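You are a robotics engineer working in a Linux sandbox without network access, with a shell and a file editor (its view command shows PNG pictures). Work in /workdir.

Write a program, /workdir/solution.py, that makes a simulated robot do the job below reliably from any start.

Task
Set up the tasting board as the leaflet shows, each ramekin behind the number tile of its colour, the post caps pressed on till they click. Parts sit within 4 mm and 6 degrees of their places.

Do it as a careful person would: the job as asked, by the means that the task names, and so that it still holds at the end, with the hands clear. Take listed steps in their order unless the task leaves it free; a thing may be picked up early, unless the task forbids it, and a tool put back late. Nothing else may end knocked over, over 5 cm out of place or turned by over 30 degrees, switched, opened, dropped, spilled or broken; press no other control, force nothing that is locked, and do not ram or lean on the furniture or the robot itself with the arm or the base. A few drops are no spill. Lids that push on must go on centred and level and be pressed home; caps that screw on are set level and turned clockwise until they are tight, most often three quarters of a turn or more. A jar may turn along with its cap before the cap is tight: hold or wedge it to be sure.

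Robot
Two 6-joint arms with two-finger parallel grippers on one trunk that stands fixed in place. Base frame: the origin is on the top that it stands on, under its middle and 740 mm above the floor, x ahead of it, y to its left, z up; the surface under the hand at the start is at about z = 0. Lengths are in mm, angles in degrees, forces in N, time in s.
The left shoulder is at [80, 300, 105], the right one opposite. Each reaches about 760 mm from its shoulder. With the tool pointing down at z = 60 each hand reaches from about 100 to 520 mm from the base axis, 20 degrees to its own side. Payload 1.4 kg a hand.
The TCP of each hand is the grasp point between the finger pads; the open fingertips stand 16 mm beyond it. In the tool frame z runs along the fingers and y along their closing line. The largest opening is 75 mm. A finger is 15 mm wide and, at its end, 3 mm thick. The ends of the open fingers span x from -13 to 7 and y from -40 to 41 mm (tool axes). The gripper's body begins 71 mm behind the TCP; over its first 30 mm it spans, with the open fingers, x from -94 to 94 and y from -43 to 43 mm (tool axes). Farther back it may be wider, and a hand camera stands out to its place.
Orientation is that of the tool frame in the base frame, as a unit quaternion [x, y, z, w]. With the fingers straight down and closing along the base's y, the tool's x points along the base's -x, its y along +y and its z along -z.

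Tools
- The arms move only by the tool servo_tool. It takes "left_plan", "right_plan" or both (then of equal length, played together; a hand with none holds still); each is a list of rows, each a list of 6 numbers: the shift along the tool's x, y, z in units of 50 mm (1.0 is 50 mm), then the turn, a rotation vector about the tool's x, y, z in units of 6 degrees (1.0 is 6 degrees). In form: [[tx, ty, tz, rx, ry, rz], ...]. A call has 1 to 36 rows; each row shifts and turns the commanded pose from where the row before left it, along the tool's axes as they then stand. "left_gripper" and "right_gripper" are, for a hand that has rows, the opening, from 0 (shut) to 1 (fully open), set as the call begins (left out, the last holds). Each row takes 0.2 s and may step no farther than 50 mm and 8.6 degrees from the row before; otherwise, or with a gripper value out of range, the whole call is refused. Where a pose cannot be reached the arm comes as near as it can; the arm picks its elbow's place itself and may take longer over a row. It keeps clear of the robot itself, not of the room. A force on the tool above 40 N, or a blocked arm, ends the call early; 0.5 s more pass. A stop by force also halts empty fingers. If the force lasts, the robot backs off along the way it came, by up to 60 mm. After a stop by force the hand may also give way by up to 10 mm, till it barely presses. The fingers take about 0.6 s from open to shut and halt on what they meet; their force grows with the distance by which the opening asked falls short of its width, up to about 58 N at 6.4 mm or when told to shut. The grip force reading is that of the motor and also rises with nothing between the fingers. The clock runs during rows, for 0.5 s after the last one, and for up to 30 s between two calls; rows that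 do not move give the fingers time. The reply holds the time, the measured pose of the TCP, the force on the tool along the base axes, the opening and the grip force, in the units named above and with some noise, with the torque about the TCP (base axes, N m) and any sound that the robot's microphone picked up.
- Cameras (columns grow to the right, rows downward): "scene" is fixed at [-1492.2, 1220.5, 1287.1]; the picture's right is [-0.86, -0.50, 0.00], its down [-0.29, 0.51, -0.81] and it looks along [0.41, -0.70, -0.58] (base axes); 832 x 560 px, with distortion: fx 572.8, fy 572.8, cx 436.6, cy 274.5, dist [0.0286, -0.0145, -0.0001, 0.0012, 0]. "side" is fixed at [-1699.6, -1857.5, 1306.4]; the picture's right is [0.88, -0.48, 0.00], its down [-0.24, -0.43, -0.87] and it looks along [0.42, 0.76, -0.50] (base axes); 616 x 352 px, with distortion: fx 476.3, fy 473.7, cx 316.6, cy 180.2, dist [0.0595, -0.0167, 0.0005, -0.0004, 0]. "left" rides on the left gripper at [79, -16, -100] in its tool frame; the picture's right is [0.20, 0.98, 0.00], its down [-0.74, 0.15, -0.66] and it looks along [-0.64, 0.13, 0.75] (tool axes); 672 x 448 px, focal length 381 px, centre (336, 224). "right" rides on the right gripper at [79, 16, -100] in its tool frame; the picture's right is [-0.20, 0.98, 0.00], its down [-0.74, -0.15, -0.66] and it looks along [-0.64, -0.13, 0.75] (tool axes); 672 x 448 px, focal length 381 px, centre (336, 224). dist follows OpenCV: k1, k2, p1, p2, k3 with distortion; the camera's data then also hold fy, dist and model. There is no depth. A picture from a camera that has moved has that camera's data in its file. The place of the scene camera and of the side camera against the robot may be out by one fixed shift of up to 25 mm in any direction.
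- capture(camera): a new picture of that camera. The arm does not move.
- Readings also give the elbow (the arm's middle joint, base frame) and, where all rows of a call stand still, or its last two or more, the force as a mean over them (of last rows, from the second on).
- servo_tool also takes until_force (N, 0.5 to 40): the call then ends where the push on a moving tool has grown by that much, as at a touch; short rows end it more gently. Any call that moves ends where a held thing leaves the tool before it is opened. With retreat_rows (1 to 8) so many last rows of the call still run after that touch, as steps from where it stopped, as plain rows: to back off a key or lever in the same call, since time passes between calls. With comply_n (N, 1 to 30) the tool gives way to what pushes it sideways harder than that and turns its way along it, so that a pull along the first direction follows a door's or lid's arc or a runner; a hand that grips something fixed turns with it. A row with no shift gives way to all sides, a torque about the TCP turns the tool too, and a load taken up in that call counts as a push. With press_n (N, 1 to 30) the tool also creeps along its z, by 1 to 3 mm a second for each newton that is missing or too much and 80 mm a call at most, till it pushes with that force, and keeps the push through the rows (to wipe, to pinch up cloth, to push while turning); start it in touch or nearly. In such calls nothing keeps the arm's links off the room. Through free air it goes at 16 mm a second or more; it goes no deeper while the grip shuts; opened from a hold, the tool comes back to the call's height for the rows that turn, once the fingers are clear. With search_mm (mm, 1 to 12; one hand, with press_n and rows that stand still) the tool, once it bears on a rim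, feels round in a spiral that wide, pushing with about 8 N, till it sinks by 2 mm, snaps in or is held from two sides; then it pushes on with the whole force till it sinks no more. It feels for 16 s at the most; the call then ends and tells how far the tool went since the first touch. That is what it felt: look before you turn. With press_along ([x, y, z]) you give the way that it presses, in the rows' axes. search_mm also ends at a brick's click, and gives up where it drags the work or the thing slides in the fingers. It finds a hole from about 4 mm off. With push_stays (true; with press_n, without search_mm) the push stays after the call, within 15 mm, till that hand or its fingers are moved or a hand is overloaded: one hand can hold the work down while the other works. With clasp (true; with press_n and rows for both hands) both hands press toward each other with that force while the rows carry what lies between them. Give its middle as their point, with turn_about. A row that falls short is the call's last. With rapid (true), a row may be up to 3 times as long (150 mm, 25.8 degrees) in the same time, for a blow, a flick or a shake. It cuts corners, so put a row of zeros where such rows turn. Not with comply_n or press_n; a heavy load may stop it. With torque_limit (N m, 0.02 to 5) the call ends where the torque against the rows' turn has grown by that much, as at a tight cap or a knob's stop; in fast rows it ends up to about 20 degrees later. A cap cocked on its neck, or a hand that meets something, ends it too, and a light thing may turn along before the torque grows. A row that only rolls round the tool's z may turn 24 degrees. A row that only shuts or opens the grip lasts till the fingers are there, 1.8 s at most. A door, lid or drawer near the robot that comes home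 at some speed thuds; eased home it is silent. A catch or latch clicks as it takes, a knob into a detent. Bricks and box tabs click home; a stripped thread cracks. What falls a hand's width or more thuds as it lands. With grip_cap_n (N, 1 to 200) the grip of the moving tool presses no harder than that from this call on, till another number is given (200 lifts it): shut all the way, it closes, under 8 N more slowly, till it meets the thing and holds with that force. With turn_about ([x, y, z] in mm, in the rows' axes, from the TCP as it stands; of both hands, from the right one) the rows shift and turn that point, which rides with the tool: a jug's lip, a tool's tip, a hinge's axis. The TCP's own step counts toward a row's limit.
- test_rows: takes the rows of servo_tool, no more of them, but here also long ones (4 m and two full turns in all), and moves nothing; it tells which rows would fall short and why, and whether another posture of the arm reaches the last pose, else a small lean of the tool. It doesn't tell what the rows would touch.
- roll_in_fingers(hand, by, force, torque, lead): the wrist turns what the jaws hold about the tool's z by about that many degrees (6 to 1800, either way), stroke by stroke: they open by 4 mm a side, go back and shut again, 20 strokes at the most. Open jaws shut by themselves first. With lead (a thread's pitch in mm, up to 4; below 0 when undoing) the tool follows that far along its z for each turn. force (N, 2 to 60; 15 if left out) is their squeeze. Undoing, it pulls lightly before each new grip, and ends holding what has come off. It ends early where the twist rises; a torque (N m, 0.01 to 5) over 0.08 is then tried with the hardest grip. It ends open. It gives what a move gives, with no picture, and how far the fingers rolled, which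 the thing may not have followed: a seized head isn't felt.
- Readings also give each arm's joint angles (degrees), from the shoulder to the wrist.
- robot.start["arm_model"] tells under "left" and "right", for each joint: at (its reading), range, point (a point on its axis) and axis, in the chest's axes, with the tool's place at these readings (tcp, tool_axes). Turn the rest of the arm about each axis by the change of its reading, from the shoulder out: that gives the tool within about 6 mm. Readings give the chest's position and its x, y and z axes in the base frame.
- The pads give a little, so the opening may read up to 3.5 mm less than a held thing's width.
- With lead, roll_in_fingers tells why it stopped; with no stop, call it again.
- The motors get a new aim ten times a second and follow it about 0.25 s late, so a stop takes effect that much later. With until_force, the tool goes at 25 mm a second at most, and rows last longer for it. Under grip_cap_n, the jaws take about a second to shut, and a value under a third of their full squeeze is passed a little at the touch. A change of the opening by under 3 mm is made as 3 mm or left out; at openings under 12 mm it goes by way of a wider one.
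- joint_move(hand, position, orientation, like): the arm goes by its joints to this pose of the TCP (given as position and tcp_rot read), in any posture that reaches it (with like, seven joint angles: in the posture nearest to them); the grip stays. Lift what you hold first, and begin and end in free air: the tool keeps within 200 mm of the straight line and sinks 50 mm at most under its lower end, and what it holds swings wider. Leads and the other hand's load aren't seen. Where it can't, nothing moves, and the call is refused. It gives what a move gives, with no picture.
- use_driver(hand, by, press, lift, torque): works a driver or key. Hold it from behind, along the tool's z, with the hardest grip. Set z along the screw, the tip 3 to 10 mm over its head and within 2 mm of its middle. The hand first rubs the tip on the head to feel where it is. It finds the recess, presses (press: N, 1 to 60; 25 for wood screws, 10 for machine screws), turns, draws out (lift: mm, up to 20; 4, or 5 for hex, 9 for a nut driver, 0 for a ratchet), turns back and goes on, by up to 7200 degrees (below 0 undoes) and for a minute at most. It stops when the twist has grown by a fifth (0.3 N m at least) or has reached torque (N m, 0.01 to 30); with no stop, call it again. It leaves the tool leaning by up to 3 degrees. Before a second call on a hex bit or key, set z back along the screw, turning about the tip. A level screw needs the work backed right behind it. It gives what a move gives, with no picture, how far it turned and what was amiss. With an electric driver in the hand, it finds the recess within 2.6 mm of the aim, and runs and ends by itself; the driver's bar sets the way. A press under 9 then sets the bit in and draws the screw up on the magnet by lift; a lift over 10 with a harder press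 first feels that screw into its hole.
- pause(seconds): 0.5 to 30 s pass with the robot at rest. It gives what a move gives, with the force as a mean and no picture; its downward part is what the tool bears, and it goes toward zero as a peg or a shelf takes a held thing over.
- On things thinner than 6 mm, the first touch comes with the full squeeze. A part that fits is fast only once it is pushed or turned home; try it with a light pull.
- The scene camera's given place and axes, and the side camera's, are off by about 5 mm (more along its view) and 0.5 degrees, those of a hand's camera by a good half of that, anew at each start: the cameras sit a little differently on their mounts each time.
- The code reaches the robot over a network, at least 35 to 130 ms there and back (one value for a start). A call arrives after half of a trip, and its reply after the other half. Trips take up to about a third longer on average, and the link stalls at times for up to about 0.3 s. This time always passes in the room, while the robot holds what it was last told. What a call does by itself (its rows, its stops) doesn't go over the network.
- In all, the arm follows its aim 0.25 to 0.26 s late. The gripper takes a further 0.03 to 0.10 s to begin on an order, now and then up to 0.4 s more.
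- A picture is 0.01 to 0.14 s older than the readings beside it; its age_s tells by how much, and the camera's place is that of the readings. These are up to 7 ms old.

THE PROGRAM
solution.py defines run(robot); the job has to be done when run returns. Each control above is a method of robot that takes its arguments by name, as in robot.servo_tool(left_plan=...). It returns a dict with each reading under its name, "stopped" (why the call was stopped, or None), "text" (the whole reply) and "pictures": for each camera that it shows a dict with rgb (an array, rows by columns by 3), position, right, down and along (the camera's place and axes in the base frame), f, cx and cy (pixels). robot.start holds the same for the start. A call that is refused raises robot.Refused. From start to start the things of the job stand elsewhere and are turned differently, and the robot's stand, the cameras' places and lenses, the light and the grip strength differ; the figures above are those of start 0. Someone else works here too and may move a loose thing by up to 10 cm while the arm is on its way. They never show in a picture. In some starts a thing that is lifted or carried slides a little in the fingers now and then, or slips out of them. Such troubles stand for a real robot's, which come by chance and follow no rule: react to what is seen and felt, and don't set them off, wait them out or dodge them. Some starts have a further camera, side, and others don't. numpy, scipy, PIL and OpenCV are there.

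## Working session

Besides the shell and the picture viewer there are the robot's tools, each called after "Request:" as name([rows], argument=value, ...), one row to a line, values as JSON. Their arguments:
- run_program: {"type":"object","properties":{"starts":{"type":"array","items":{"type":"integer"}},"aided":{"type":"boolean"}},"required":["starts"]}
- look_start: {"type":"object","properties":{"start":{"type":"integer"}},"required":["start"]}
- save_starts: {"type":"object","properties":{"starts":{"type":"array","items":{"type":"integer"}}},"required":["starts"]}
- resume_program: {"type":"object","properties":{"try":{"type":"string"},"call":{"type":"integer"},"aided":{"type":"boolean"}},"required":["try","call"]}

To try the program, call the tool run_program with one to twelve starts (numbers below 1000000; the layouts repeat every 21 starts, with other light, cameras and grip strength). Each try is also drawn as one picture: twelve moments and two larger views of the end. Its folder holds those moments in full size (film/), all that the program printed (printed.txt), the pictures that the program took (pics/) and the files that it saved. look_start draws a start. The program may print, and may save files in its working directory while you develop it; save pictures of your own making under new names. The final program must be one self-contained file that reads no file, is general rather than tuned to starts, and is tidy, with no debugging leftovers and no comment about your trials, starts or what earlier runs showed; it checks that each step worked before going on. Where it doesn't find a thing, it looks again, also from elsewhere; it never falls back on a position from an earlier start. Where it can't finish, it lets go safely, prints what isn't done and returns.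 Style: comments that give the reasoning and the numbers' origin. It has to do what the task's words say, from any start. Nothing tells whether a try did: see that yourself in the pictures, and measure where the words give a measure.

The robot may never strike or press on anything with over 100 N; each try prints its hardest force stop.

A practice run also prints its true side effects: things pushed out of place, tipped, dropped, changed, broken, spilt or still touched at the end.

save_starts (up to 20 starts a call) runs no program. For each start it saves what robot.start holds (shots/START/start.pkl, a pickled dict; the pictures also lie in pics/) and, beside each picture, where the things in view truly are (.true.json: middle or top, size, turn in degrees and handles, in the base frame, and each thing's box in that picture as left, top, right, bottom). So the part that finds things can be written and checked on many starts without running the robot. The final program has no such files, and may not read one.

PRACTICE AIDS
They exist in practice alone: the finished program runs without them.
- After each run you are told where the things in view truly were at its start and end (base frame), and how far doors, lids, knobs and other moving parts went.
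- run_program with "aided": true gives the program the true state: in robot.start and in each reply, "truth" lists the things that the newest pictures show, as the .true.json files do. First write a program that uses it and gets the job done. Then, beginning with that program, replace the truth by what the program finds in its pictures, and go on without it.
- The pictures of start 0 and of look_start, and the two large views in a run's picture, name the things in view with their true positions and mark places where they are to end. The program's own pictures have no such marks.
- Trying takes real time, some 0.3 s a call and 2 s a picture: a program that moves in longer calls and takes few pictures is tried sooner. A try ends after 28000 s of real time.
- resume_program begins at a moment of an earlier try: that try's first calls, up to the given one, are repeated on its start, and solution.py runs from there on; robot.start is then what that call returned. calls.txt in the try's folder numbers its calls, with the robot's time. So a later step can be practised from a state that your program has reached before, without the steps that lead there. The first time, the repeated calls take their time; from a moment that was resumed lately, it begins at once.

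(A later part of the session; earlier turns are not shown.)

```bash
cd /workdir && cat src/head.txt && cat src/a_geom.py src/b_arm.py src/f_plan.py
```

```text
"""Sets up the tasting board in the leaflet's order: ramekins, posts, rail, caps, spoons, tiles.

The holes leave about half a millimetre of play, while the arms' readings are off by degrees. So
everything is measured with the two hand cameras, by fitting each thing's known edges to their
pictures, and one Kalman filter ties those fits to the arms' errors. While one hand puts a part in,
the other watches from the side.
"""
from collections import Counter
from copy import copy
from functools import cached_property
from heapq import heappop, heappush

import cv2
import numpy as np
from scipy.sparse.csgraph import shortest_path
from scipy.optimize import linear_sum_assignment
from scipy.spatial import ConvexHull
from scipy.spatial.transform import Rotation
import cv2
import numpy as np
from scipy.spatial.transform import Rotation

DEG = np.pi / 180
HANDS = ("left", "right")


# ---------------------------------------------------------------- poses and the arm's geometry

def turn(axis, angle):
    """Rotation matrices about the coordinate axis 0, 1 or 2, for one angle or an array of them."""
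    angle = np.asarray(angle, float)
    i, j = (axis + 1) % 3, (axis + 2) % 3
    R = np.zeros(angle.shape + (3, 3))
    R[..., axis, axis] = 1
    R[..., i, i] = R[..., j, j] = np.cos(angle)
    R[..., j, i] = np.sin(angle)
    R[..., i, j] = -R[..., j, i]
    return R


def pose(p=(0, 0, 0), R=np.eye(3)):
    p = np.asarray(p, float)
    T = np.zeros(np.broadcast_shapes(p.shape[:-1], R.shape[:-2]) + (4, 4))
    T[..., :3, :3], T[..., :3, 3], T[..., 3, 3] = R, p, 1
    return T


def flat(x, y, z=0.0, yaw=0.0):
    return pose([x, y, z], turn(2, yaw))


def inv(T):
    R = np.swapaxes(T[..., :3, :3], -1, -2)
    return pose(-(R @ T[..., :3, 3:])[..., 0], R)


def apply(T, points):
    return np.asarray(points, float) @ T[:3, :3].T + T[:3, 3]


def shifted(T, by):
    T = np.array(T)
    T[..., :3, 3] += by
    return T


def rotvec(R):
    return Rotation.from_matrix(R).as_rotvec()


def twist(x):
    """The small motion (shift, rotation vector) as a pose."""
    return pose(x[:3], Rotation.from_rotvec(x[3:]).as_matrix())


def offset(A, B):
    """The small motion that takes the pose A to B, in A's axes."""
    step = inv(A) @ B
    return np.concatenate([step[..., :3, 3], rotvec(step[..., :3, :3])], -1)


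def adjoint(T):
    """Carries a small motion from the frame T to the frame that T is given in."""
    A = np.zeros((6, 6))
    A[:3, :3] = A[3:, 3:] = T[:3, :3]
    A[:3, 3:] = np.cross(T[:3, 3], T[:3, :3].T).T
    return A


def unit(v):
    v = np.asarray(v, float)
    return v / np.maximum(np.linalg.norm(v, axis=-1, keepdims=True), 1e-9)


def heading(T):
    return np.arctan2(T[1, 0], T[0, 0])


def pointing(yaw, pitch, roll=0.0):
    """Tool axes: fingers down, then tipped forward by pitch and swung to the bearing yaw."""
    return turn(2, yaw) @ turn(1, np.pi - np.asarray(pitch)) @ turn(2, roll)


class Chain:
    """One arm: a vertical axis, three parallel pitch axes, then wrist yaw and roll, which meet."""

    USED = [0, 1, 3, 4, 5, 6]  # the third of the seven readings is a dummy

    def __init__(self, start, hand):
        model = start["arm_model"][hand]
        chest = np.array(start["chest position"])
        self.mirrored = model["axis"][0][2] < 0
        at, point = self.angles(model["at"]), np.array(model["point"])[self.USED] + chest
        self.limits = np.radians(model["range"])[self.USED].clip(-120 * DEG, None)
        self.base = point[0] * [1, 1, 0]
        point = (point - self.base) @ turn(2, at[0])
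        self.shoulder = point[1] * [1, 0, 1]
        upper, fore = point[2] - point[1], point[3] - point[2]
        link = turn(1, at[1:4].sum())[:, 2]
        self.lengths = np.array([np.linalg.norm(upper), np.linalg.norm(fore), (point[4] - point[3]) @ link])
        self.bend = np.arctan2(fore[0], fore[2]) - at[1] - at[2]
        self.limits[2, 0] = 12 * DEG - self.bend  # short of a straight elbow, which could flip
        self.tip = np.zeros(3)
        wrist = self.fk(at)
        self.tip = apply(inv(wrist), np.array(model["tcp"]) + chest)

    def angles(self, readings):
        """Joint readings in radians. One arm counts swing, wrist yaw and roll the other way round."""
        q = np.radians(readings)[self.USED]
        return q * [-1, 1, 1, 1, -1, -1] + [0, 0, 0, 0, np.pi, 0] if self.mirrored else q

    def fit(self, T, readings):
        """The joint angles that agree best with the tool's pose as read, which scatters by 0.12 mm
        and 0.05 degrees, and with the joints' readings, which are rounded to 0.1 degrees."""
        q = self.angles(readings)
        noise = np.repeat([0.12, 0.05 * DEG], 3)
        A = adjoint(inv(T)) @ self.screws(q) / noise[:, None]
        return q + np.linalg.solve(A.T @ A + np.eye(6) / (0.04 * DEG) ** 2, A.T @ (offset(self.fk(q), T) / noise))

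    def joints(self, q):
        """Shoulder, elbow, wrist pitch axis and wrist centre."""
        angle = np.cumsum(q[..., 1:4], -1) + [0, self.bend, 0]
        links = np.stack([np.sin(angle), 0 * angle, np.cos(angle)], -1) * self.lengths[:, None]
        links = np.concatenate([0 * links[..., :1, :], links], -2)
        return self.base + (self.shoulder + np.cumsum(links, -2)) @ turn(2, -q[..., 0])

    def links(self, q):
        """The frames of upper arm, forearm and wrist link, each with z along the link."""
        angle = np.cumsum(q[..., 1:4], -1) + [0, self.bend, 0]
        return np.moveaxis(pose(self.joints(q)[..., :3, :], turn(2, q[..., :1]) @ turn(1, angle)), -3, 0)

    def fk(self, q):
        R = (turn(2, q[..., 0]) @ turn(1, q[..., 1:4].sum(-1))
             @ turn(0, q[..., 4] - np.pi / 2) @ turn(2, q[..., 5]))
        return pose(self.joints(q)[..., 3, :] + R @ self.tip, R)

    def ik(self, T):
        """Joint angles with the elbow up; NaN beyond the arm's length."""
        R = T[..., :3, :3]
        w = T[..., :3, 3] - R @ self.tip - self.base
        swing = np.arctan2(w[..., 1], w[..., 0])
        M = turn(2, -swing) @ R
        pitch = np.arctan2(M[..., 0, 2], M[..., 2, 2]) % (2 * np.pi)
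        a, b, c = self.lengths
        r = np.hypot(w[..., 0], w[..., 1]) - c * np.sin(pitch) - self.shoulder[0]
        z = w[..., 2] - c * np.cos(pitch) - self.shoulder[2]
        cos = (r * r + z * z - a * a - b * b) / (2 * a * b)
        elbow = np.arccos(np.where(np.abs(cos) < 1, cos, np.nan))
        lean = np.arctan2(r, z) - np.arctan2(b * np.sin(elbow), a + b * np.cos(elbow))
        return np.stack([swing, lean, elbow - self.bend, pitch - lean - elbow + self.bend,
                         np.pi / 2 - np.arcsin(np.clip(M[..., 1, 2], -1, 1)),
                         np.arctan2(M[..., 1, 0], M[..., 1, 1])], -1)

    def screws(self, q):
        """The motion about the base's origin that one radian of each joint gives (6 x 6)."""
        swing = turn(2, q[0])
        link = swing @ turn(1, q[1:4].sum())
        axes = np.array([[0, 0, 1], swing[:, 1], swing[:, 1], swing[:, 1], link[:, 0],
                         link @ turn(0, q[4] - np.pi / 2)[:, 2]])
        points = np.vstack([self.base, self.joints(q)[[0, 1, 2, 3, 3]]])
        return np.vstack([np.cross(points, axes).T, axes.T])

    def jacobian(self, q, point):
        """How a point that rides with the hand moves with each joint (3 x 6)."""
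        S = self.screws(q)
        return S[:3] + np.cross(S[3:].T, point).T

    def room(self, q):
        """Degrees left to the nearest joint limit; negative where the pose is out of reach."""
        gap = np.minimum(q - self.limits[:, 0], self.limits[:, 1] - q).min(-1) / DEG
        return np.nan_to_num(gap, nan=-90)

    def weight(self, q):
        """Rough gravity torque on each joint in N m, from point masses of 1.3 to 0.4 kg."""
        j = self.joints(q)
        centres = [(j[0] + j[1]) / 2, (j[1] + j[2]) / 2, (j[2] + j[3]) / 2, j[3],
                   apply(self.fk(q), [-44, 0, -100])]
        return -sum(self.jacobian(q, c)[2] * (np.arange(6) <= i + 1) * kg * 9.81e-3
                    for i, (c, kg) in enumerate(zip(centres, (1.3, 1.0, 0.45, 0.4, 0.7))))
from a_geom import *


# ---------------------------------------------------------------- driving a soft arm

class Arm:
    """Drives one arm in joint space through servo_tool's rows and makes up for joint friction.

    A joint only follows once its command leads it by a certain angle. That lead is learnt for
    either direction after every free move and added to the next commands. At rest the command
    goes back to the middle between the two leads, so that the joint neither creeps nor pushes."""

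    STIFFNESS = np.array([80, 80, 80, 10, 10, 10.0])  # N m per radian, from force against sag

    def __init__(self, robot, hand, hear):
        self.robot, self.hand, self.hear = robot, hand, hear
        self.chain = Chain(robot.start, hand)
        self.read(robot.start)
        self.aim, self.learnt = self.q.copy(), np.zeros((2, 6))
        self.settled = np.inf  # how many moves have shown where the command lies since it was lost
        self.stopped, self.clicked = None, False

    def read(self, reply):
        R = Rotation.from_quat(reply[self.hand + "_tcp_rot"]).as_matrix()
        self.q = self.chain.fit(pose(reply[self.hand + "_position"], R), reply[self.hand + "_joint angles"])
        self.width = reply[self.hand + "_gripper_width"]
        if reply.get("stopped"):  # a stop puts both arms' commands on their tools
            self.aim, self.settled = self.q.copy(), 0

    def lead(self, q, way):
        """How far the command must lead each joint to move it down (-1) or up (+1), or to hold
        it (0). The shoulder's friction grows with its load."""
        friction = np.array([0.44, 0.34 + 0.15 * abs(self.chain.weight(q)[1]), 1.05, 1.3, 1.0, 0.95]) * DEG
        return way * friction + (self.learnt[0] * (1 - way) + self.learnt[1] * (1 + way)) / 2

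    def send(self, aims, **more):
        """Plays commanded joint angles, one row each."""
        aims = np.clip(aims, self.chain.limits[:, 0] + DEG, self.chain.limits[:, 1] - DEG)
        self.stopped = None
        for batch in np.array_split(aims, 1 + (len(aims) - 1) // 36):
            T = self.chain.fk(np.vstack([self.aim, batch]))
            rows = offset(T[:-1], T[1:]) / np.repeat([50, 6 * DEG], 3)
            reply = self.robot.servo_tool(**{self.hand + "_plan": rows.tolist()}, **more)
            self.aim = batch[-1]
            self.hear(reply)
            self.clicked |= any(sound in reply["text"].partition("heard:")[2] for sound in ("click", "snap"))
            if reply["stopped"]:
                self.stopped = reply["stopped"]
                break
            if "out of reach" in reply["text"]:  # a row that falls short shifts all the later ones
                self.aim, self.settled, self.stopped = self.q + self.lead(self.q, 0), 0, "out of reach"
                break

    def rows(self, aims, mm):
        """Splits the way through the commanded joint angles into rows of at most mm and 7 degrees."""
        out, last = [], self.aim
        for aim in aims:
            step = offset(self.chain.fk(last), self.chain.fk(aim))
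            size = max(np.linalg.norm(step[:3]) / mm, np.linalg.norm(step[3:]) / (7 * DEG),
                       np.abs(aim - last).max() / (min(7, mm / 4) * DEG))
            out += list(np.linspace(last, aim, int(size) + 2)[1:])
            last = aim
        return np.array(out)

    def follow(self, path, mm=32, free=True):
        """Moves the joint readings through path. A move that may end in touch with something
        is not free: it teaches nothing about friction, and its push stays."""
        aims, at, ways, since = [], self.q.copy(), np.zeros(6), self.q.copy()
        for q in path:
            way = np.where(np.abs(q - at) > 0.01 * DEG, np.sign(q - at), ways)
            since = np.where(way != ways, at, since)
            if not aims:  # take up most of the slack first, so that all joints set off together
                aims.append(self.aim + 0.8 * (at + self.lead(at, way) - self.aim) * np.abs(way))
            aims.append(np.where(way, q + self.lead(q, way), self.aim))
            at, ways = q, way
        self.send(self.rows(aims + [aims[-1]] * 2 + [np.where(ways, at + self.lead(at, 0), self.aim)] * free, mm))
        if free and not self.stopped:
            far = np.abs(at - since) > 2 * DEG
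            surprise = (at - self.q) * np.abs(ways)
            if self.settled < 3 and far.sum() > 2:
                self.settled += 1
                self.aim = self.aim - surprise * far / self.settled
            else:  # friction changes from place to place, so a long move tells less than a short one
                self.learnt[(ways > 0).astype(int), np.arange(6)] += surprise * np.where(far, 0.4, 0.65)

    def ease(self):
        """Takes all push out of the joints."""
        self.send(self.rows([self.q + self.lead(self.q, 0)], 10))

    def push(self, point, newtons):
        """Leans on what lies under that point of the hand, with a force straight down."""
        give = self.chain.jacobian(self.q, point)[2] * -newtons / 1000 / self.STIFFNESS
        aim = self.q + give + self.lead(self.q, np.sign(give) * [0, 1, 1, 0, 0, 0])
        self.send(self.rows([aim] * 3, 4))

    def grip(self, mm, force=200):
        """Sets the opening, and waits the second that the fingers may take."""
        self.send(np.tile(self.aim, (5, 1)), grip_cap_n=force,
                  **{self.hand + "_gripper": float(np.clip(mm / 75, 0, 1))})
from e_world import *
from scipy.sparse.csgraph import shortest_path


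# ---------------------------------------------------------------- planning

def raised(T, by):
    return shifted(T, np.multiply.outer(by, [0, 0, 1.0]))


class Space:
    """The room that one arm has among the things, the robot's own body and the other arm."""

    LEVER = np.array([500, 500, 400, 260, 190, 100])  # about how far a radian of each joint moves the hand

    def __init__(self, world, hand, without=(), other=True, fence=True, extra=(), postures=()):
        self.world, self.hand, self.load = world, hand, world.load(hand)
        placed = world.placed([self.load, *without]) + list(extra)
        self.feet = feet = [(None, FOOT, h.parent.T @ pose(h.chain.base)) for h in world.hands.values()]
        self.solids = Solids(placed + feet + [(None, TRUNK, np.eye(4))])
        self.solids.bar([[0, 0, 1, 0]])
        self.solids.bar(Solids([(t, t.shape, t.T) for t in world.all("leaflet") if t.lost]).planes)
        if other:  # the robot would swerve by itself if its arms came much nearer
            self.solids.bar(Solids(world.body(world.other(hand))).planes, 18)
        for q in postures:  # where the other arm is about to go
            self.solids.bar(Solids(world.body(world.other(hand), q)).planes, 22)
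        if fence:  # away from the job's things, the neighbours' may stand; their jars are 75 mm tall
            turf = np.vstack(world.turf + [apply(T, FOOT.corners) for _, _, T in feet])[:, :2]
            self.solids.bar([[[-x, -y, 0, 45 - d], [0, 0, 1, -90]] for x, y, d in ConvexHull(turf).equations])

    def clearance(self, Q, width=None, reach=20):
        """Millimetres to spare in each posture. The fingers may come 3 mm nearer than the rest."""
        parts = self.world.body(self.hand, Q, width)[:-1]
        if self.load and width is None:
            parts.append((self.load, self.load.shape, self.hand.fk(Q) @ self.load.T))
        spare = [3 * (shape not in FINGERS.values()) for _, shape, _ in parts]
        return np.min([self.solids.gaps(shape, T, reach + 3) - s for (_, shape, T), s in zip(parts, spare)], 0)

    def route(self, goal, height=0):
        """Postures to pass on the way to the goal, keeping 14 mm from everything except near the
        two ends, and by preference above that height. None if there is no way."""
        hand, rng = self.hand, self.world.rng
        ends = np.array([hand.true(), goal])
        tools, tight = hand.fk(ends), self.clearance(ends)

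        def open_way(Q, margin):
            far = np.abs((Q[:, None] - ends) * self.LEVER).max(2)
            return self.clearance(Q, reach=margin) >= np.minimum(margin, (tight - 1 + 0.2 * far).min(1))

        nodes, verdicts = ends, {}
        for margin, count, scatter in ((14, 50, 1), (14, 150, 2), (8, 200, 2), (4, 300, 3)):
            more = [hand.ik(raised(tools, z)) for z in (15, 35, 70, 120)] + [ends - [0, a * DEG, 0, 0, 0, 0] for a in (5, 10, 20)]
            share = rng.uniform(-0.2, 1.2, (count, 1)).clip(0, 1)
            noise = rng.standard_normal((count, 6)) * [3, 6, 8, 8, 4, 4] * scatter - [0, 10, 0, 0, 0, 0]
            more = np.vstack(more + [ends[0] + share * (ends[1] - ends[0]) + noise * DEG])
            more = more[hand.room(more) > 4]
            nodes = np.vstack([nodes, more[open_way(more, margin) & (hand.fk(more)[:, 2, 2] < -0.3)]])
            at = hand.fk(nodes)[:, :3, 3]
            low = (height - np.minimum.outer(at[:, 2], at[:, 2])).clip(0, None)
            cost = (30 + np.linalg.norm((nodes[:, None] - nodes) * self.LEVER, axis=2)
                    + low / 30 * np.linalg.norm(at[:, None, :2] - at[:, :2], axis=2))
            verdicts = {edge: True for edge, good in verdicts.items() if good}
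            for _ in range(70):
                back, path = shortest_path(cost, "D", indices=1, return_predecessors=True)[1], [0]
                while path[-1] > 1 or len(path) == 1:
                    path.append(back[path[-1]])
                if path[-1] < 0:
                    break
                for i, j in zip(path, path[1:]):
                    if (i, j) not in verdicts:
                        steps = int(np.linalg.norm((nodes[i] - nodes[j]) * self.LEVER) / 8) + 2
                        verdicts[i, j] = open_way(np.linspace(nodes[i], nodes[j], steps), margin).all()
                    if not verdicts[i, j]:
                        cost[i, j] = cost[j, i] = 0
                        break
                else:
                    return nodes[path[1:]]
        return None

    def fingers(self):
        """The hand's fingers in the frame of its camera."""
        back = inv(self.world.where(self.hand.camera))
        return Solids([(None, shape, back @ T) for _, shape, T in self.world.body(self.hand)[:4]])

    def vantages(self, target, near, far, floor, count=1500):
        """Random free postures in which the camera has the target in the part of its picture that
        the fingers leave open. The tool is no lower than the floor; the present posture comes first."""
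        hand, rng = self.hand, self.world.rng
        self.solids.bar(Solids(self.feet).planes, 18)  # nearer than that, the robot may hold the arm back
        bearing = np.arctan2(*(target - hand.chain.base)[1::-1]) + rng.uniform(-1.6, 1.6, count)
        R = pointing(bearing, rng.uniform(-20, 55, count) * DEG, rng.normal(0, 0.25, count))
        ray = unit(rng.uniform([-0.6, -0.4, 1], [0.6, 0.2, 1], (count, 3))) * rng.uniform(near, far, (count, 1))
        keep = ~self.fingers().hide(np.zeros(3), ray, 9)
        Q = hand.ik(pose(target - (R @ apply(hand.camera.T, ray)[..., None])[..., 0], R)[keep])
        Q = Q[(hand.room(Q) > 5) & (hand.fk(Q)[:, 2, 3] > floor)]
        return np.vstack([hand.true(), Q[self.clearance(Q) > 14]])


class Grip:
    """A way to hold a part: the fingers close level across that width, on the point at that height
    and shift from its middle, with the tool tipped by pitch towards the bearing."""

    def __init__(self, width, height, bearing, pitch, shift=0, cost=0):
        self.width, self.opening, self.name = width, width + 15, (width, height, bearing, pitch, shift)
        # The pads' last 16 mm do the holding, so the point lies 8 mm beyond the TCP.
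        self.tool = pose([shift, 0, height], pointing(bearing * DEG, pitch * DEG)) @ pose([0, 0, -8])
        # A slight pitch shows the camera most; a grip off the middle lets a long part droop.
        self.cost = cost + 0.04 * abs(pitch - 12) + 0.015 * abs(shift)


# The fingertips reach up to 9.6 mm below the point that they hold, which sets the heights.
GRIPS = {"ramekin": [Grip(52.7, 22, 0, p) for p in range(0, 56, 6)],
         "post": [Grip(20, 42, 0, p) for p in range(0, 56, 6)],
         "rail": [Grip(24, 11.5, 0, p, x) for p in range(0, 37, 6) for x in range(-100, 101, 25)],
         "cap": [Grip(20.6, 11.8, 0, p) for p in range(-20, 46, 5)],
         "spoon": [Grip(24, 114, 90, p) for p in range(0, 61, 5)] + [Grip(8, 87, 0, p) for p in range(0, 71, 5)],
         "tile": [Grip(40, 26, 90, p) for p in range(0, 46, 5)]}
# In how many turns about its upright axis a part looks the same; 0 for round ones.
TURNS = {"ramekin": 0, "post": 4, "rail": 2, "cap": 0, "spoon": 2, "tile": 1}


def backed(tool, top):
    """Where the fingertips have come off a part with that top, going up and back."""
    way = [0, 0, 1] - tool[..., :3, 2]
    return shifted(tool, way / way[..., 2:] * np.maximum(top + 28 - tool[..., 2, 3:], 20))


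def stances(space, part, T, rise, grips):
    """For each grip, how awkward it is to hold the part at the pose T, to lift it by rise and to
    come and go with open fingers, and the tool's pose for it; the cost is inf where it can't be done."""
    hand, turns = space.hand, TURNS[part.kind] or 24
    tools = T @ pose(R=turn(2, np.arange(turns)[:, None] * 2 * np.pi / turns)) @ [grip.tool for grip in grips]
    away = backed(tools, apply(T, part.shape.corners)[:, 2].max())
    Q = hand.ik(np.array([tools, (tools + away) / 2, away, raised(tools, rise / 2), raised(tools, rise)]))
    room, gap = hand.room(Q).min(0), np.zeros(tools.shape[:2])
    able = room > 5
    openings = np.broadcast_to([grip.opening for grip in grips], Q.shape[:-1])
    gap[able] = space.clearance(Q[:, able].reshape(-1, 6), openings[:, able].ravel(), 8).reshape(5, -1).min(0)
    # An unbent wrist keeps its joints apart in what they do, and the hand out of the way.
    bent = 0.3 * np.abs(Q[0, ..., 5]) + np.abs(Q[0, ..., 4] - np.pi / 2)
    bent += 2 * (50 * DEG - Q[4, ..., 2] - hand.chain.bend).clip(0, None)  # a stretched arm is hard to steer
    cost = np.where(able & (gap > 1), 0.1 * (14 - room).clip(0, None) + 0.3 * (8 - gap).clip(0, None) + bent, np.inf)
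    return cost.min(0) + [grip.cost / 2 for grip in grips], tools[cost.argmin(0), np.arange(len(grips))]
```

```bash
cd /workdir && cat src/g_scout.py
```

```text
from f_plan import *
from scipy.optimize import linear_sum_assignment


# ---------------------------------------------------------------- moving about and looking

class Trouble(Exception):
    """A step did not go as planned."""


class Scout:
    """Moves the arms through free air and keeps the world's picture up to date."""

    # Where things are looked for: as far as the arms reach over the table.
    REGION = np.array([[80, -550], [750, 580]])
    # The share of its outline that a thing must show to count as found; small round ones fit more easily.
    SURE = {"board": 0.6, "leaflet": 0.5, "ramekin": 0.62, "cap": 0.85, "rail": 0.8, "tile stand": 0.77}

    def __init__(self, robot):
        self.robot = robot
        self.world = World({name: Arm(robot, name, self.hear) for name in HANDS}, robot.start)
        self.hands = list(self.world.hands.values())
        self.views = []

    def hear(self, reply):
        """Takes in both arms' readings."""
        for hand in self.hands:
            hand.arm.read(reply)
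            hand.width = hand.arm.width
            self.world.moved(hand, hand.arm.q)

    def play(self, hand, action, *args, **more):
        """Runs one of the arm's actions."""
        try:
            getattr(hand.arm, action)(*args, **more)
        except self.robot.Refused as refusal:
            hand.arm.stopped = str(refusal)
        if hand.arm.stopped and hand.arm.stopped != "out of reach":
            raise Trouble(f"the {hand.name} arm stopped: {hand.arm.stopped}")

    def move(self, hand, path, **more):
        """Takes the true joint angles through path."""
        if not (hand.room(np.array(path)) > 0).all():
            raise Trouble(f"the {hand.name} arm can't reach")
        self.play(hand, "follow", hand.readings(path), **more)

    def slide(self, hand, tool, **more):
        """Takes the tool to that pose along a straight line."""
        start = self.world.where(hand)
        step = offset(start, tool)
        count = int(np.linalg.norm(step[:3]) / 15) + 1
        self.move(hand, [hand.ik(start @ twist(step * (k + 1) / count)) for k in range(count)], **more)

    def travel(self, hand, goal, height=0, also=(), opening=None):
        """Goes round whatever is in the way, and sets the fingers to the opening. The other arm
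        makes room if it has to, also for the further postures in also."""
        world, other = self.world, self.world.other(hand)
        wanted = np.array([goal, *also])
        if not (hand.room(wanted) > 0).all():
            raise Trouble(f"the {hand.name} arm can't reach")
        with_other, without = (Space(world, hand, other=k, fence=False).clearance(wanted, opening) for k in (True, False))
        crowded = with_other < without.clip(None, 10)
        path = None if crowded.any() else Space(world, hand).route(goal, height)
        if path is None and not world.load(other):
            alone = Space(world, hand, other=False).route(goal, height)
            if alone is not None:
                self.make_room(other, np.vstack([np.linspace(a, b, 4) for a, b in zip([hand.true(), *alone], alone)] + [wanted]))
                path = Space(world, hand).route(goal, height)
        if path is None:
            raise Trouble(f"the {hand.name} arm finds no way")
        self.move(hand, np.repeat(path, 2, 0)[:-1])  # a short rest at each corner, so that it isn't cut
        if opening and abs(hand.width - opening) > 2:
            self.play(hand, "grip", opening)

    def make_room(self, hand, postures=()):
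        """Draws an arm back over its own foot, clear of the other arm in all those postures."""
        world = self.world
        space, side = Space(world, hand, postures=postures), np.sign(hand.chain.base[1])
        Q = np.array([hand.ik(pose(hand.chain.base + turn(2, side * a * DEG) @ [r, 0, z], pointing(side * a * DEG, 18 * DEG)))
                      for a in (0, -20, 15, -40, 30, 50) for r in (240, 195) for z in (190, 160)])
        for q in Q[(hand.room(Q) > 4) & (space.clearance(Q) > 13)][:3]:
            path = Space(world, hand).route(q, 150)
            if path is not None:
                return self.move(hand, np.repeat(path, 2, 0)[:-1])
        raise Trouble(f"the {hand.name} arm can't make room")

    def snap(self, hand):
        return self.world.register(View(self.robot.capture(camera=hand.name)["pictures"][hand.name], hand.name))

    def look(self, hand):
        """Takes a picture and fits all that it shows, large things first, as they tell where the
        camera is. Returns each thing's match."""
        world, view = self.world, self.snap(hand)
        for old in self.views[:-2]:
            old.cache.clear()
        self.views = self.views[-19:] + [view]
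        back = inv(world.where(view.eye))
        near = []
        for thing, shape, T in world.placed(world.all("leaflet")):
            centre = apply(back @ T, shape.centre)
            if -shape.radius < centre[2] < 420 + shape.radius and np.hypot(*centre[:2]) < centre[2] + 1.5 * shape.radius:
                near.append((world.expect(view, thing).votes.sum() * (0.1 if thing.line()[-1].parent else 1), thing))
        near = [thing for size, thing in sorted(near, key=lambda item: -item[0]) if size > 1]
        for thing in near:  # nothing is known for good, least of all what has play in its seat
            world.reset(thing, PLAY[thing.kind]) if thing.seat else world.loosen(thing, 1e-4 * self.slack(thing))
        before, tries = world.save(), []
        for shaken in (False, True):  # if things aren't where they should be, it may be the camera that isn't
            if shaken:
                world.restore(before)
                world.shake(view)
            matches = {thing: self.track(view, thing) for thing in near}
            odd = sum(m.sought > 30 and (m.strayed or not m.good) for m in matches.values())
            tries.append((sum(m.found for m in matches.values()) - 15 * odd - 20 * shaken, matches, world.save()))
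            if not odd:
                break
        _, matches, after = max(tries, key=lambda item: item[0])
        world.restore(after)
        for thing, match in matches.items():
            if match.sought > 20:
                thing.misses = 0 if match.good else thing.misses + (match.share < 0.45)
        return matches

    def slack(self, thing):
        """How far a thing may have gone unnoticed: slid in the fingers, shaken in its seat or nudged."""
        if isinstance(thing.parent, Hand):
            return carried(np.diag(np.square([3, 0.2, 3, 0.01, 0.1, 0.01])), thing.T)
        spin = thing.kind not in ("ramekin", "cap") or thing.T[2, 2] < 0.9
        return carried(doubt(0.8, 2, 3 * spin, 0.8) if thing.parent else doubt(4, 0.05, 2 * spin, 0.05), pose(R=thing.T[:3, :3]))

    def track(self, view, thing):
        """Fits a thing where it is expected, or else near there."""
        world = self.world
        match, strayed = world.expect(view, thing).run(world.rng), False
        if match.sought > 12 and (match.share < 0.7 or match.surprise > 12):
            wide = world.expect(view, thing, self.slack(thing)).run(world.rng)
            better = wide.found > match.found + 0.12 * wide.sought + 3 or match.surprise > 20
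            if better and wide.share > 0.62 and wide.surprise < 20 and wide.found > 25:
                world.loosen(thing, self.slack(thing))
                match, strayed = wide, True
        match.strayed = strayed
        match.good = match.share > 0.5 and match.found > 10 and match.surprise < 25
        if match.good:
            world.accept(thing, match)
        return match

    def peer(self, target, worth, near, far, hands, floor=0, postures=()):
        """Looks at the target from the posture that is worth most. worth(camera, visible) rates a
        camera pose, where visible(points) tells which of them it would show."""
        world, choices = self.world, []
        for hand in hands:
            space = Space(world, hand, postures=postures)
            Q = space.vantages(target, near, far, floor)[:80]
            solids, own = Solids(world.placed() + world.body(world.other(hand))), space.fingers()
            for q, camera in zip(Q, hand.fk(Q) @ hand.camera.T):
                def visible(points):
                    X = apply(inv(camera), points)
                    seen = self.views[-1].inside(self.views[-1].project(X), 20) & (X[:, 2] > 60)
                    seen[seen] = ~(own.hide(np.zeros(3), X[seen], 4) | solids.hide(camera[:3, 3], points[seen], -0.7))
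                    return seen
                way = np.linalg.norm((q - hand.true()) * Space.LEVER)
                choices.append((worth(camera, visible) * (1 - way / 8000), hand, q))
        for value, hand, q in sorted(choices, key=lambda choice: -choice[0])[:3]:
            path = Space(world, hand).route(q, 150) if value > 0 else None
            if path is not None:
                self.move(hand, np.repeat(path, 2, 0)[:-1])
                return self.look(hand)
        return None

    def idle(self):
        return [hand for hand in self.hands if not self.world.load(hand)]

    def unseen(self, points, views):
        """Which of the points none of the views shows from near enough."""
        solids, left = Solids(self.world.placed()), np.ones(len(points), bool)
        for view in views:
            camera = self.world.where(view.eye)
            X = apply(inv(camera), points)
            left &= ~(view.inside(view.project(X), 25) & (X[:, 2] > 60) & (X[:, 2] < 420)
                      & ~Solids(view.hands).hide(np.zeros(3), X, 6) & ~solids.hide(camera[:3, 3], points, 0))
        return left

    def locate(self, thing, views, region, yaws, rests):
        """Searches the views for a thing, along with what it holds, in each of the ways it may rest."""
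        world, own = self.world, thing.shape
        thing.lost = True
        held = [Piece(apply(world.between(thing, t)[0], p.corners), p.smooth) for t in world.things if thing in t.line()[1:]
                for p in (STEM if t.kind == "spoon" else t.shape).pieces]
        thing.shape = Shape(own.pieces + held, own.rims) if held else own
        before, places = world.save(), []
        for rest in rests:
            round_ = thing.kind in ("ramekin", "cap") and abs(rest[2, 2]) > 0.9
            places += [T for T, _ in world.sweep(thing.shape, views, *region, [0, 0] if round_ else yaws, rest)]
        spread = doubt(4, 0.05, 2 * (not round_), 0.1) if len(rests) == 1 else doubt(4, 1.5, 3, 1)
        found, sought = world.choose(thing, places, spread, views) if places else (0, 0)
        thing.shape, guess = own, thing.T
        thing.lost = found < max(25, self.SURE.get(thing.kind, 0.7) * sought)
        if thing.lost:
            world.restore(before)
        else:
            world.turf.append(apply(thing.T, own.corners))
        return guess, found / max(sought, 25)

    def find(self, thing, views, region, yaws, rests=(np.eye(4),)):
        """Locates a thing, and looks from elsewhere for as long as it isn't sure of it."""
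        grid = np.stack(np.meshgrid(*[np.arange(a, b, 25) for a, b in region.T], [28]), -1).reshape(-1, 3)
        grid = grid[(Solids(self.world.placed([thing])).gap(grid) > 0).all(0)]
        views, thing.lost = list(views), True
        for attempt in range(9):
            guess, share = self.locate(thing, views, region, yaws, rests) if views else (None, 0)
            if not thing.lost:
                return views
            points = grid[self.unseen(grid, views)]
            if share > 0.5 and (attempt % 2 == 0 or not len(points)):
                points = apply(guess, thing.shape.skin[1][:, :3]) + [0, 0, 2]
            elif not len(points):
                points = grid
            about = self.world.rng.choice(points) if views else points.mean(0)
            self.show(points, points[np.linalg.norm(points - about, axis=1) < 130].mean(0), views)
        raise Trouble(f"the {thing.kind} can't be found")

    def show(self, points, target, views):
        """Adds a view of the target that shows many of the points from near by."""
        def worth(camera, visible):
            return visible(points) @ (1 / np.linalg.norm(points - camera[:3, 3], axis=1).clip(250, None) ** 2)

        # What hasn't been found yet may stand anywhere, so the hand stays above the tallest thing.
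        if self.peer(target, worth, 200, 400, self.idle(), 160) is not None:
            views.append(self.views[-1])

    def inspect(self, thing, looks=2):
        """Looks at a thing from near by, and from another side if that leaves doubt. Returns the
        largest share of its outline that was seen."""
        world, best, eyes = self.world, 0, []
        points = apply(world.where(thing), thing.shape.surface)
        points = points[world.rng.permutation(len(points))[:40]]
        middle = points.mean(0)

        def worth(camera, visible):
            ray = camera[:3, 3] - middle
            fresh = min([1] + [np.linalg.norm(unit(ray) - unit(eye - middle)) for eye in eyes])
            return fresh * visible(points).mean() / max(200, np.linalg.norm(ray))

        while len(eyes) < looks and best < 0.6:
            match = (self.peer(middle, worth, 150, 330, self.idle()) or {}).get(thing)
            best = max(best, match.found / max(match.sought, 20) if match else 0)
            eyes.append(world.where(self.views[-1].eye)[:3, 3])
        return best

    def survey(self):
        """Looks the table over from high up and finds all the things of the job."""
        world, views = self.world, []
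        for hand in self.hands:
            world.see_fingers(world.register(View(self.robot.start["pictures"][hand.name], hand.name)))
        for hand in self.hands:  # straight up above all that is on the table; that high, the tool has to tip
            T = world.where(hand)
            out = turn(2, np.arctan2(*(T[:3, 3] - hand.chain.base)[1::-1]))
            self.slide(hand, pose([*T[:2, 3], 165], out @ turn(1, -8 * DEG) @ out.T @ T[:3, :3]))
            self.move(hand, [hand.ik(pose(hand.chain.base + [240, 0, 195], pointing(0, 15 * DEG)))])
            self.play(hand, "grip", 3)
        for hand in self.hands:
            side = np.sign(hand.chain.base[1])
            for x, y, z, yaw, pitch in SURVEY:
                self.move(hand, [hand.chain.ik(pose([x, side * y, z], pointing(side * yaw * DEG, pitch * DEG))) + hand.error(hand.now)])
                views.append(self.snap(hand))
            world.see_fingers(views[-3])
        self.views = views[:]
        self.take_stock(views)

    def take_stock(self, views):
        world = self.world
        # The board ties the two arms together. Until it has, each arm's views are searched apart.
        facing = np.radians([-135, -45])  # its slots are towards the robot
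        self.board = world.add(Thing("board", np.eye(4)), doubt(25, 0.05, 4, 0.1))
        self.board.lost = True
        places = [T for name in HANDS for T, _ in world.sweep(self.board.shape, [v for v in views if v.hand == name],
                                                              (200, -300), (650, 300), facing, count=2)]
        found, sought = world.choose(self.board, places, doubt(25, 0.05, 4, 0.1), views)
        self.board.lost = False
        if found < 0.55 * sought:
            raise Trouble("the board can't be found")
        world.confirm(self.board, views, len(views))
        behind = apply(self.board.T, [0, 100, 0])[:2] + [[-60, -110], [60, 110]]
        leaflet = world.add(Thing("leaflet", self.board.T @ pose([0, 72, 0])), doubt(10, 0.05, 3, 0.1))
        views = self.find(leaflet, views, behind, heading(self.board.T) + np.radians([-15, 15]))
        for kind in ("rail", "tile stand", "post stand", "spoon stand") + ("ramekin",) * 4 + ("cap",) * 2:
            thing = world.add(Thing(kind, np.eye(4)), doubt(4, 0.05, 2, 0.1))
            for seat in SEATS.get(kind.removesuffix(" stand"), []) * kind.endswith(" stand"):
                world.add(Thing(kind.split()[0], seat, thing), doubt(0.4, 3 if kind == "spoon stand" else 0.7, 1.5, 0.2))
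            views = self.find(thing, views, self.REGION, [-np.pi, 0])
        for spoon in world.all("spoon"):
            world.choose(spoon, [spoon.T @ flat(0, 0, 0, a * DEG) for a in (0, 45, 90, -45)], doubt(0.4, 3, 15, 0.2), views)
        for kind in ("ramekin", "tile"):
            self.tell_colours(world.all(kind), views)

    def tint(self, thing, views):
        """How much greener and bluer than red the sides of the thing look (log ratios)."""
        world, pixels = self.world, [(1, 1, 1)]
        points = thing.shape.pieces[-1].skin(3)
        points = points[(points[:, 2] > 12) & (points[:, 2] < 30)]
        for view in views:
            back = inv(world.where(view.eye))
            T = back @ world.where(thing)
            X = apply(T, points[~thing.shape.solid.hide(inv(T)[:3, 3], points, -0.5)])
            X = X[view.inside(view.project(X)) & (X[:, 2] > 30)]
            others = Solids([(owner, shape, back @ U) for owner, shape, U in world.placed([thing])] + view.hands)
            u, v = view.project(X[~others.hide(np.zeros(3), X, 2)]).round().astype(int).T
            pixels += list(view.rgb[v, u])
        pixels = np.log(np.array(pixels) + 8.0)
        return np.median(pixels[:, 1:] - pixels[:, :1], 0)

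    def tell_colours(self, things, views):
        """Gives each of four things the column of its colour. Taking off the mean of the four
        takes off the camera's colour cast."""
        tints = np.array([self.tint(thing, views) for thing in things])
        unlike = (((tints - tints.mean(0))[:, None] - (TINTS - TINTS.mean(0))) ** 2).sum(2)
        for k, column in zip(*linear_sum_assignment(unlike)):
            things[k].colour = int(column)


# How far a part may have wobbled in its seat on the board since it was last seen.
PLAY = {"ramekin": doubt(0.3, 0.1, 0, 0.05), "post": doubt(0.1, 0.5, 0.5, 0.05), "rail": doubt(0.7, 0.05, 0.2, 0.05),
        "cap": doubt(0.7, 0.3, 0, 0.05), "spoon": doubt(0.2, 0.7, 1, 0.05), "tile": doubt(0.2, 1, 0.3, 0.05)}
# The left tool's place, bearing and pitch for a first look at the table; the right one mirrors them.
SURVEY = ((300, 200, 200, -35, 22), (300, 120, 190, -5, 15), (230, 130, 170, -75, 5),
          (205, 260, 170, -15, 10), (250, 380, 180, 30, 12), (290, 310, 200, 0, 22))
# The leaflet has red with tile 1 on the left, then yellow with 2, green with 3 and blue with 4.
TINTS = np.array([[-1.1, -1.2], [-0.3, -1.3], [0.2, -0.3], [0.1, 0.6]])
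```

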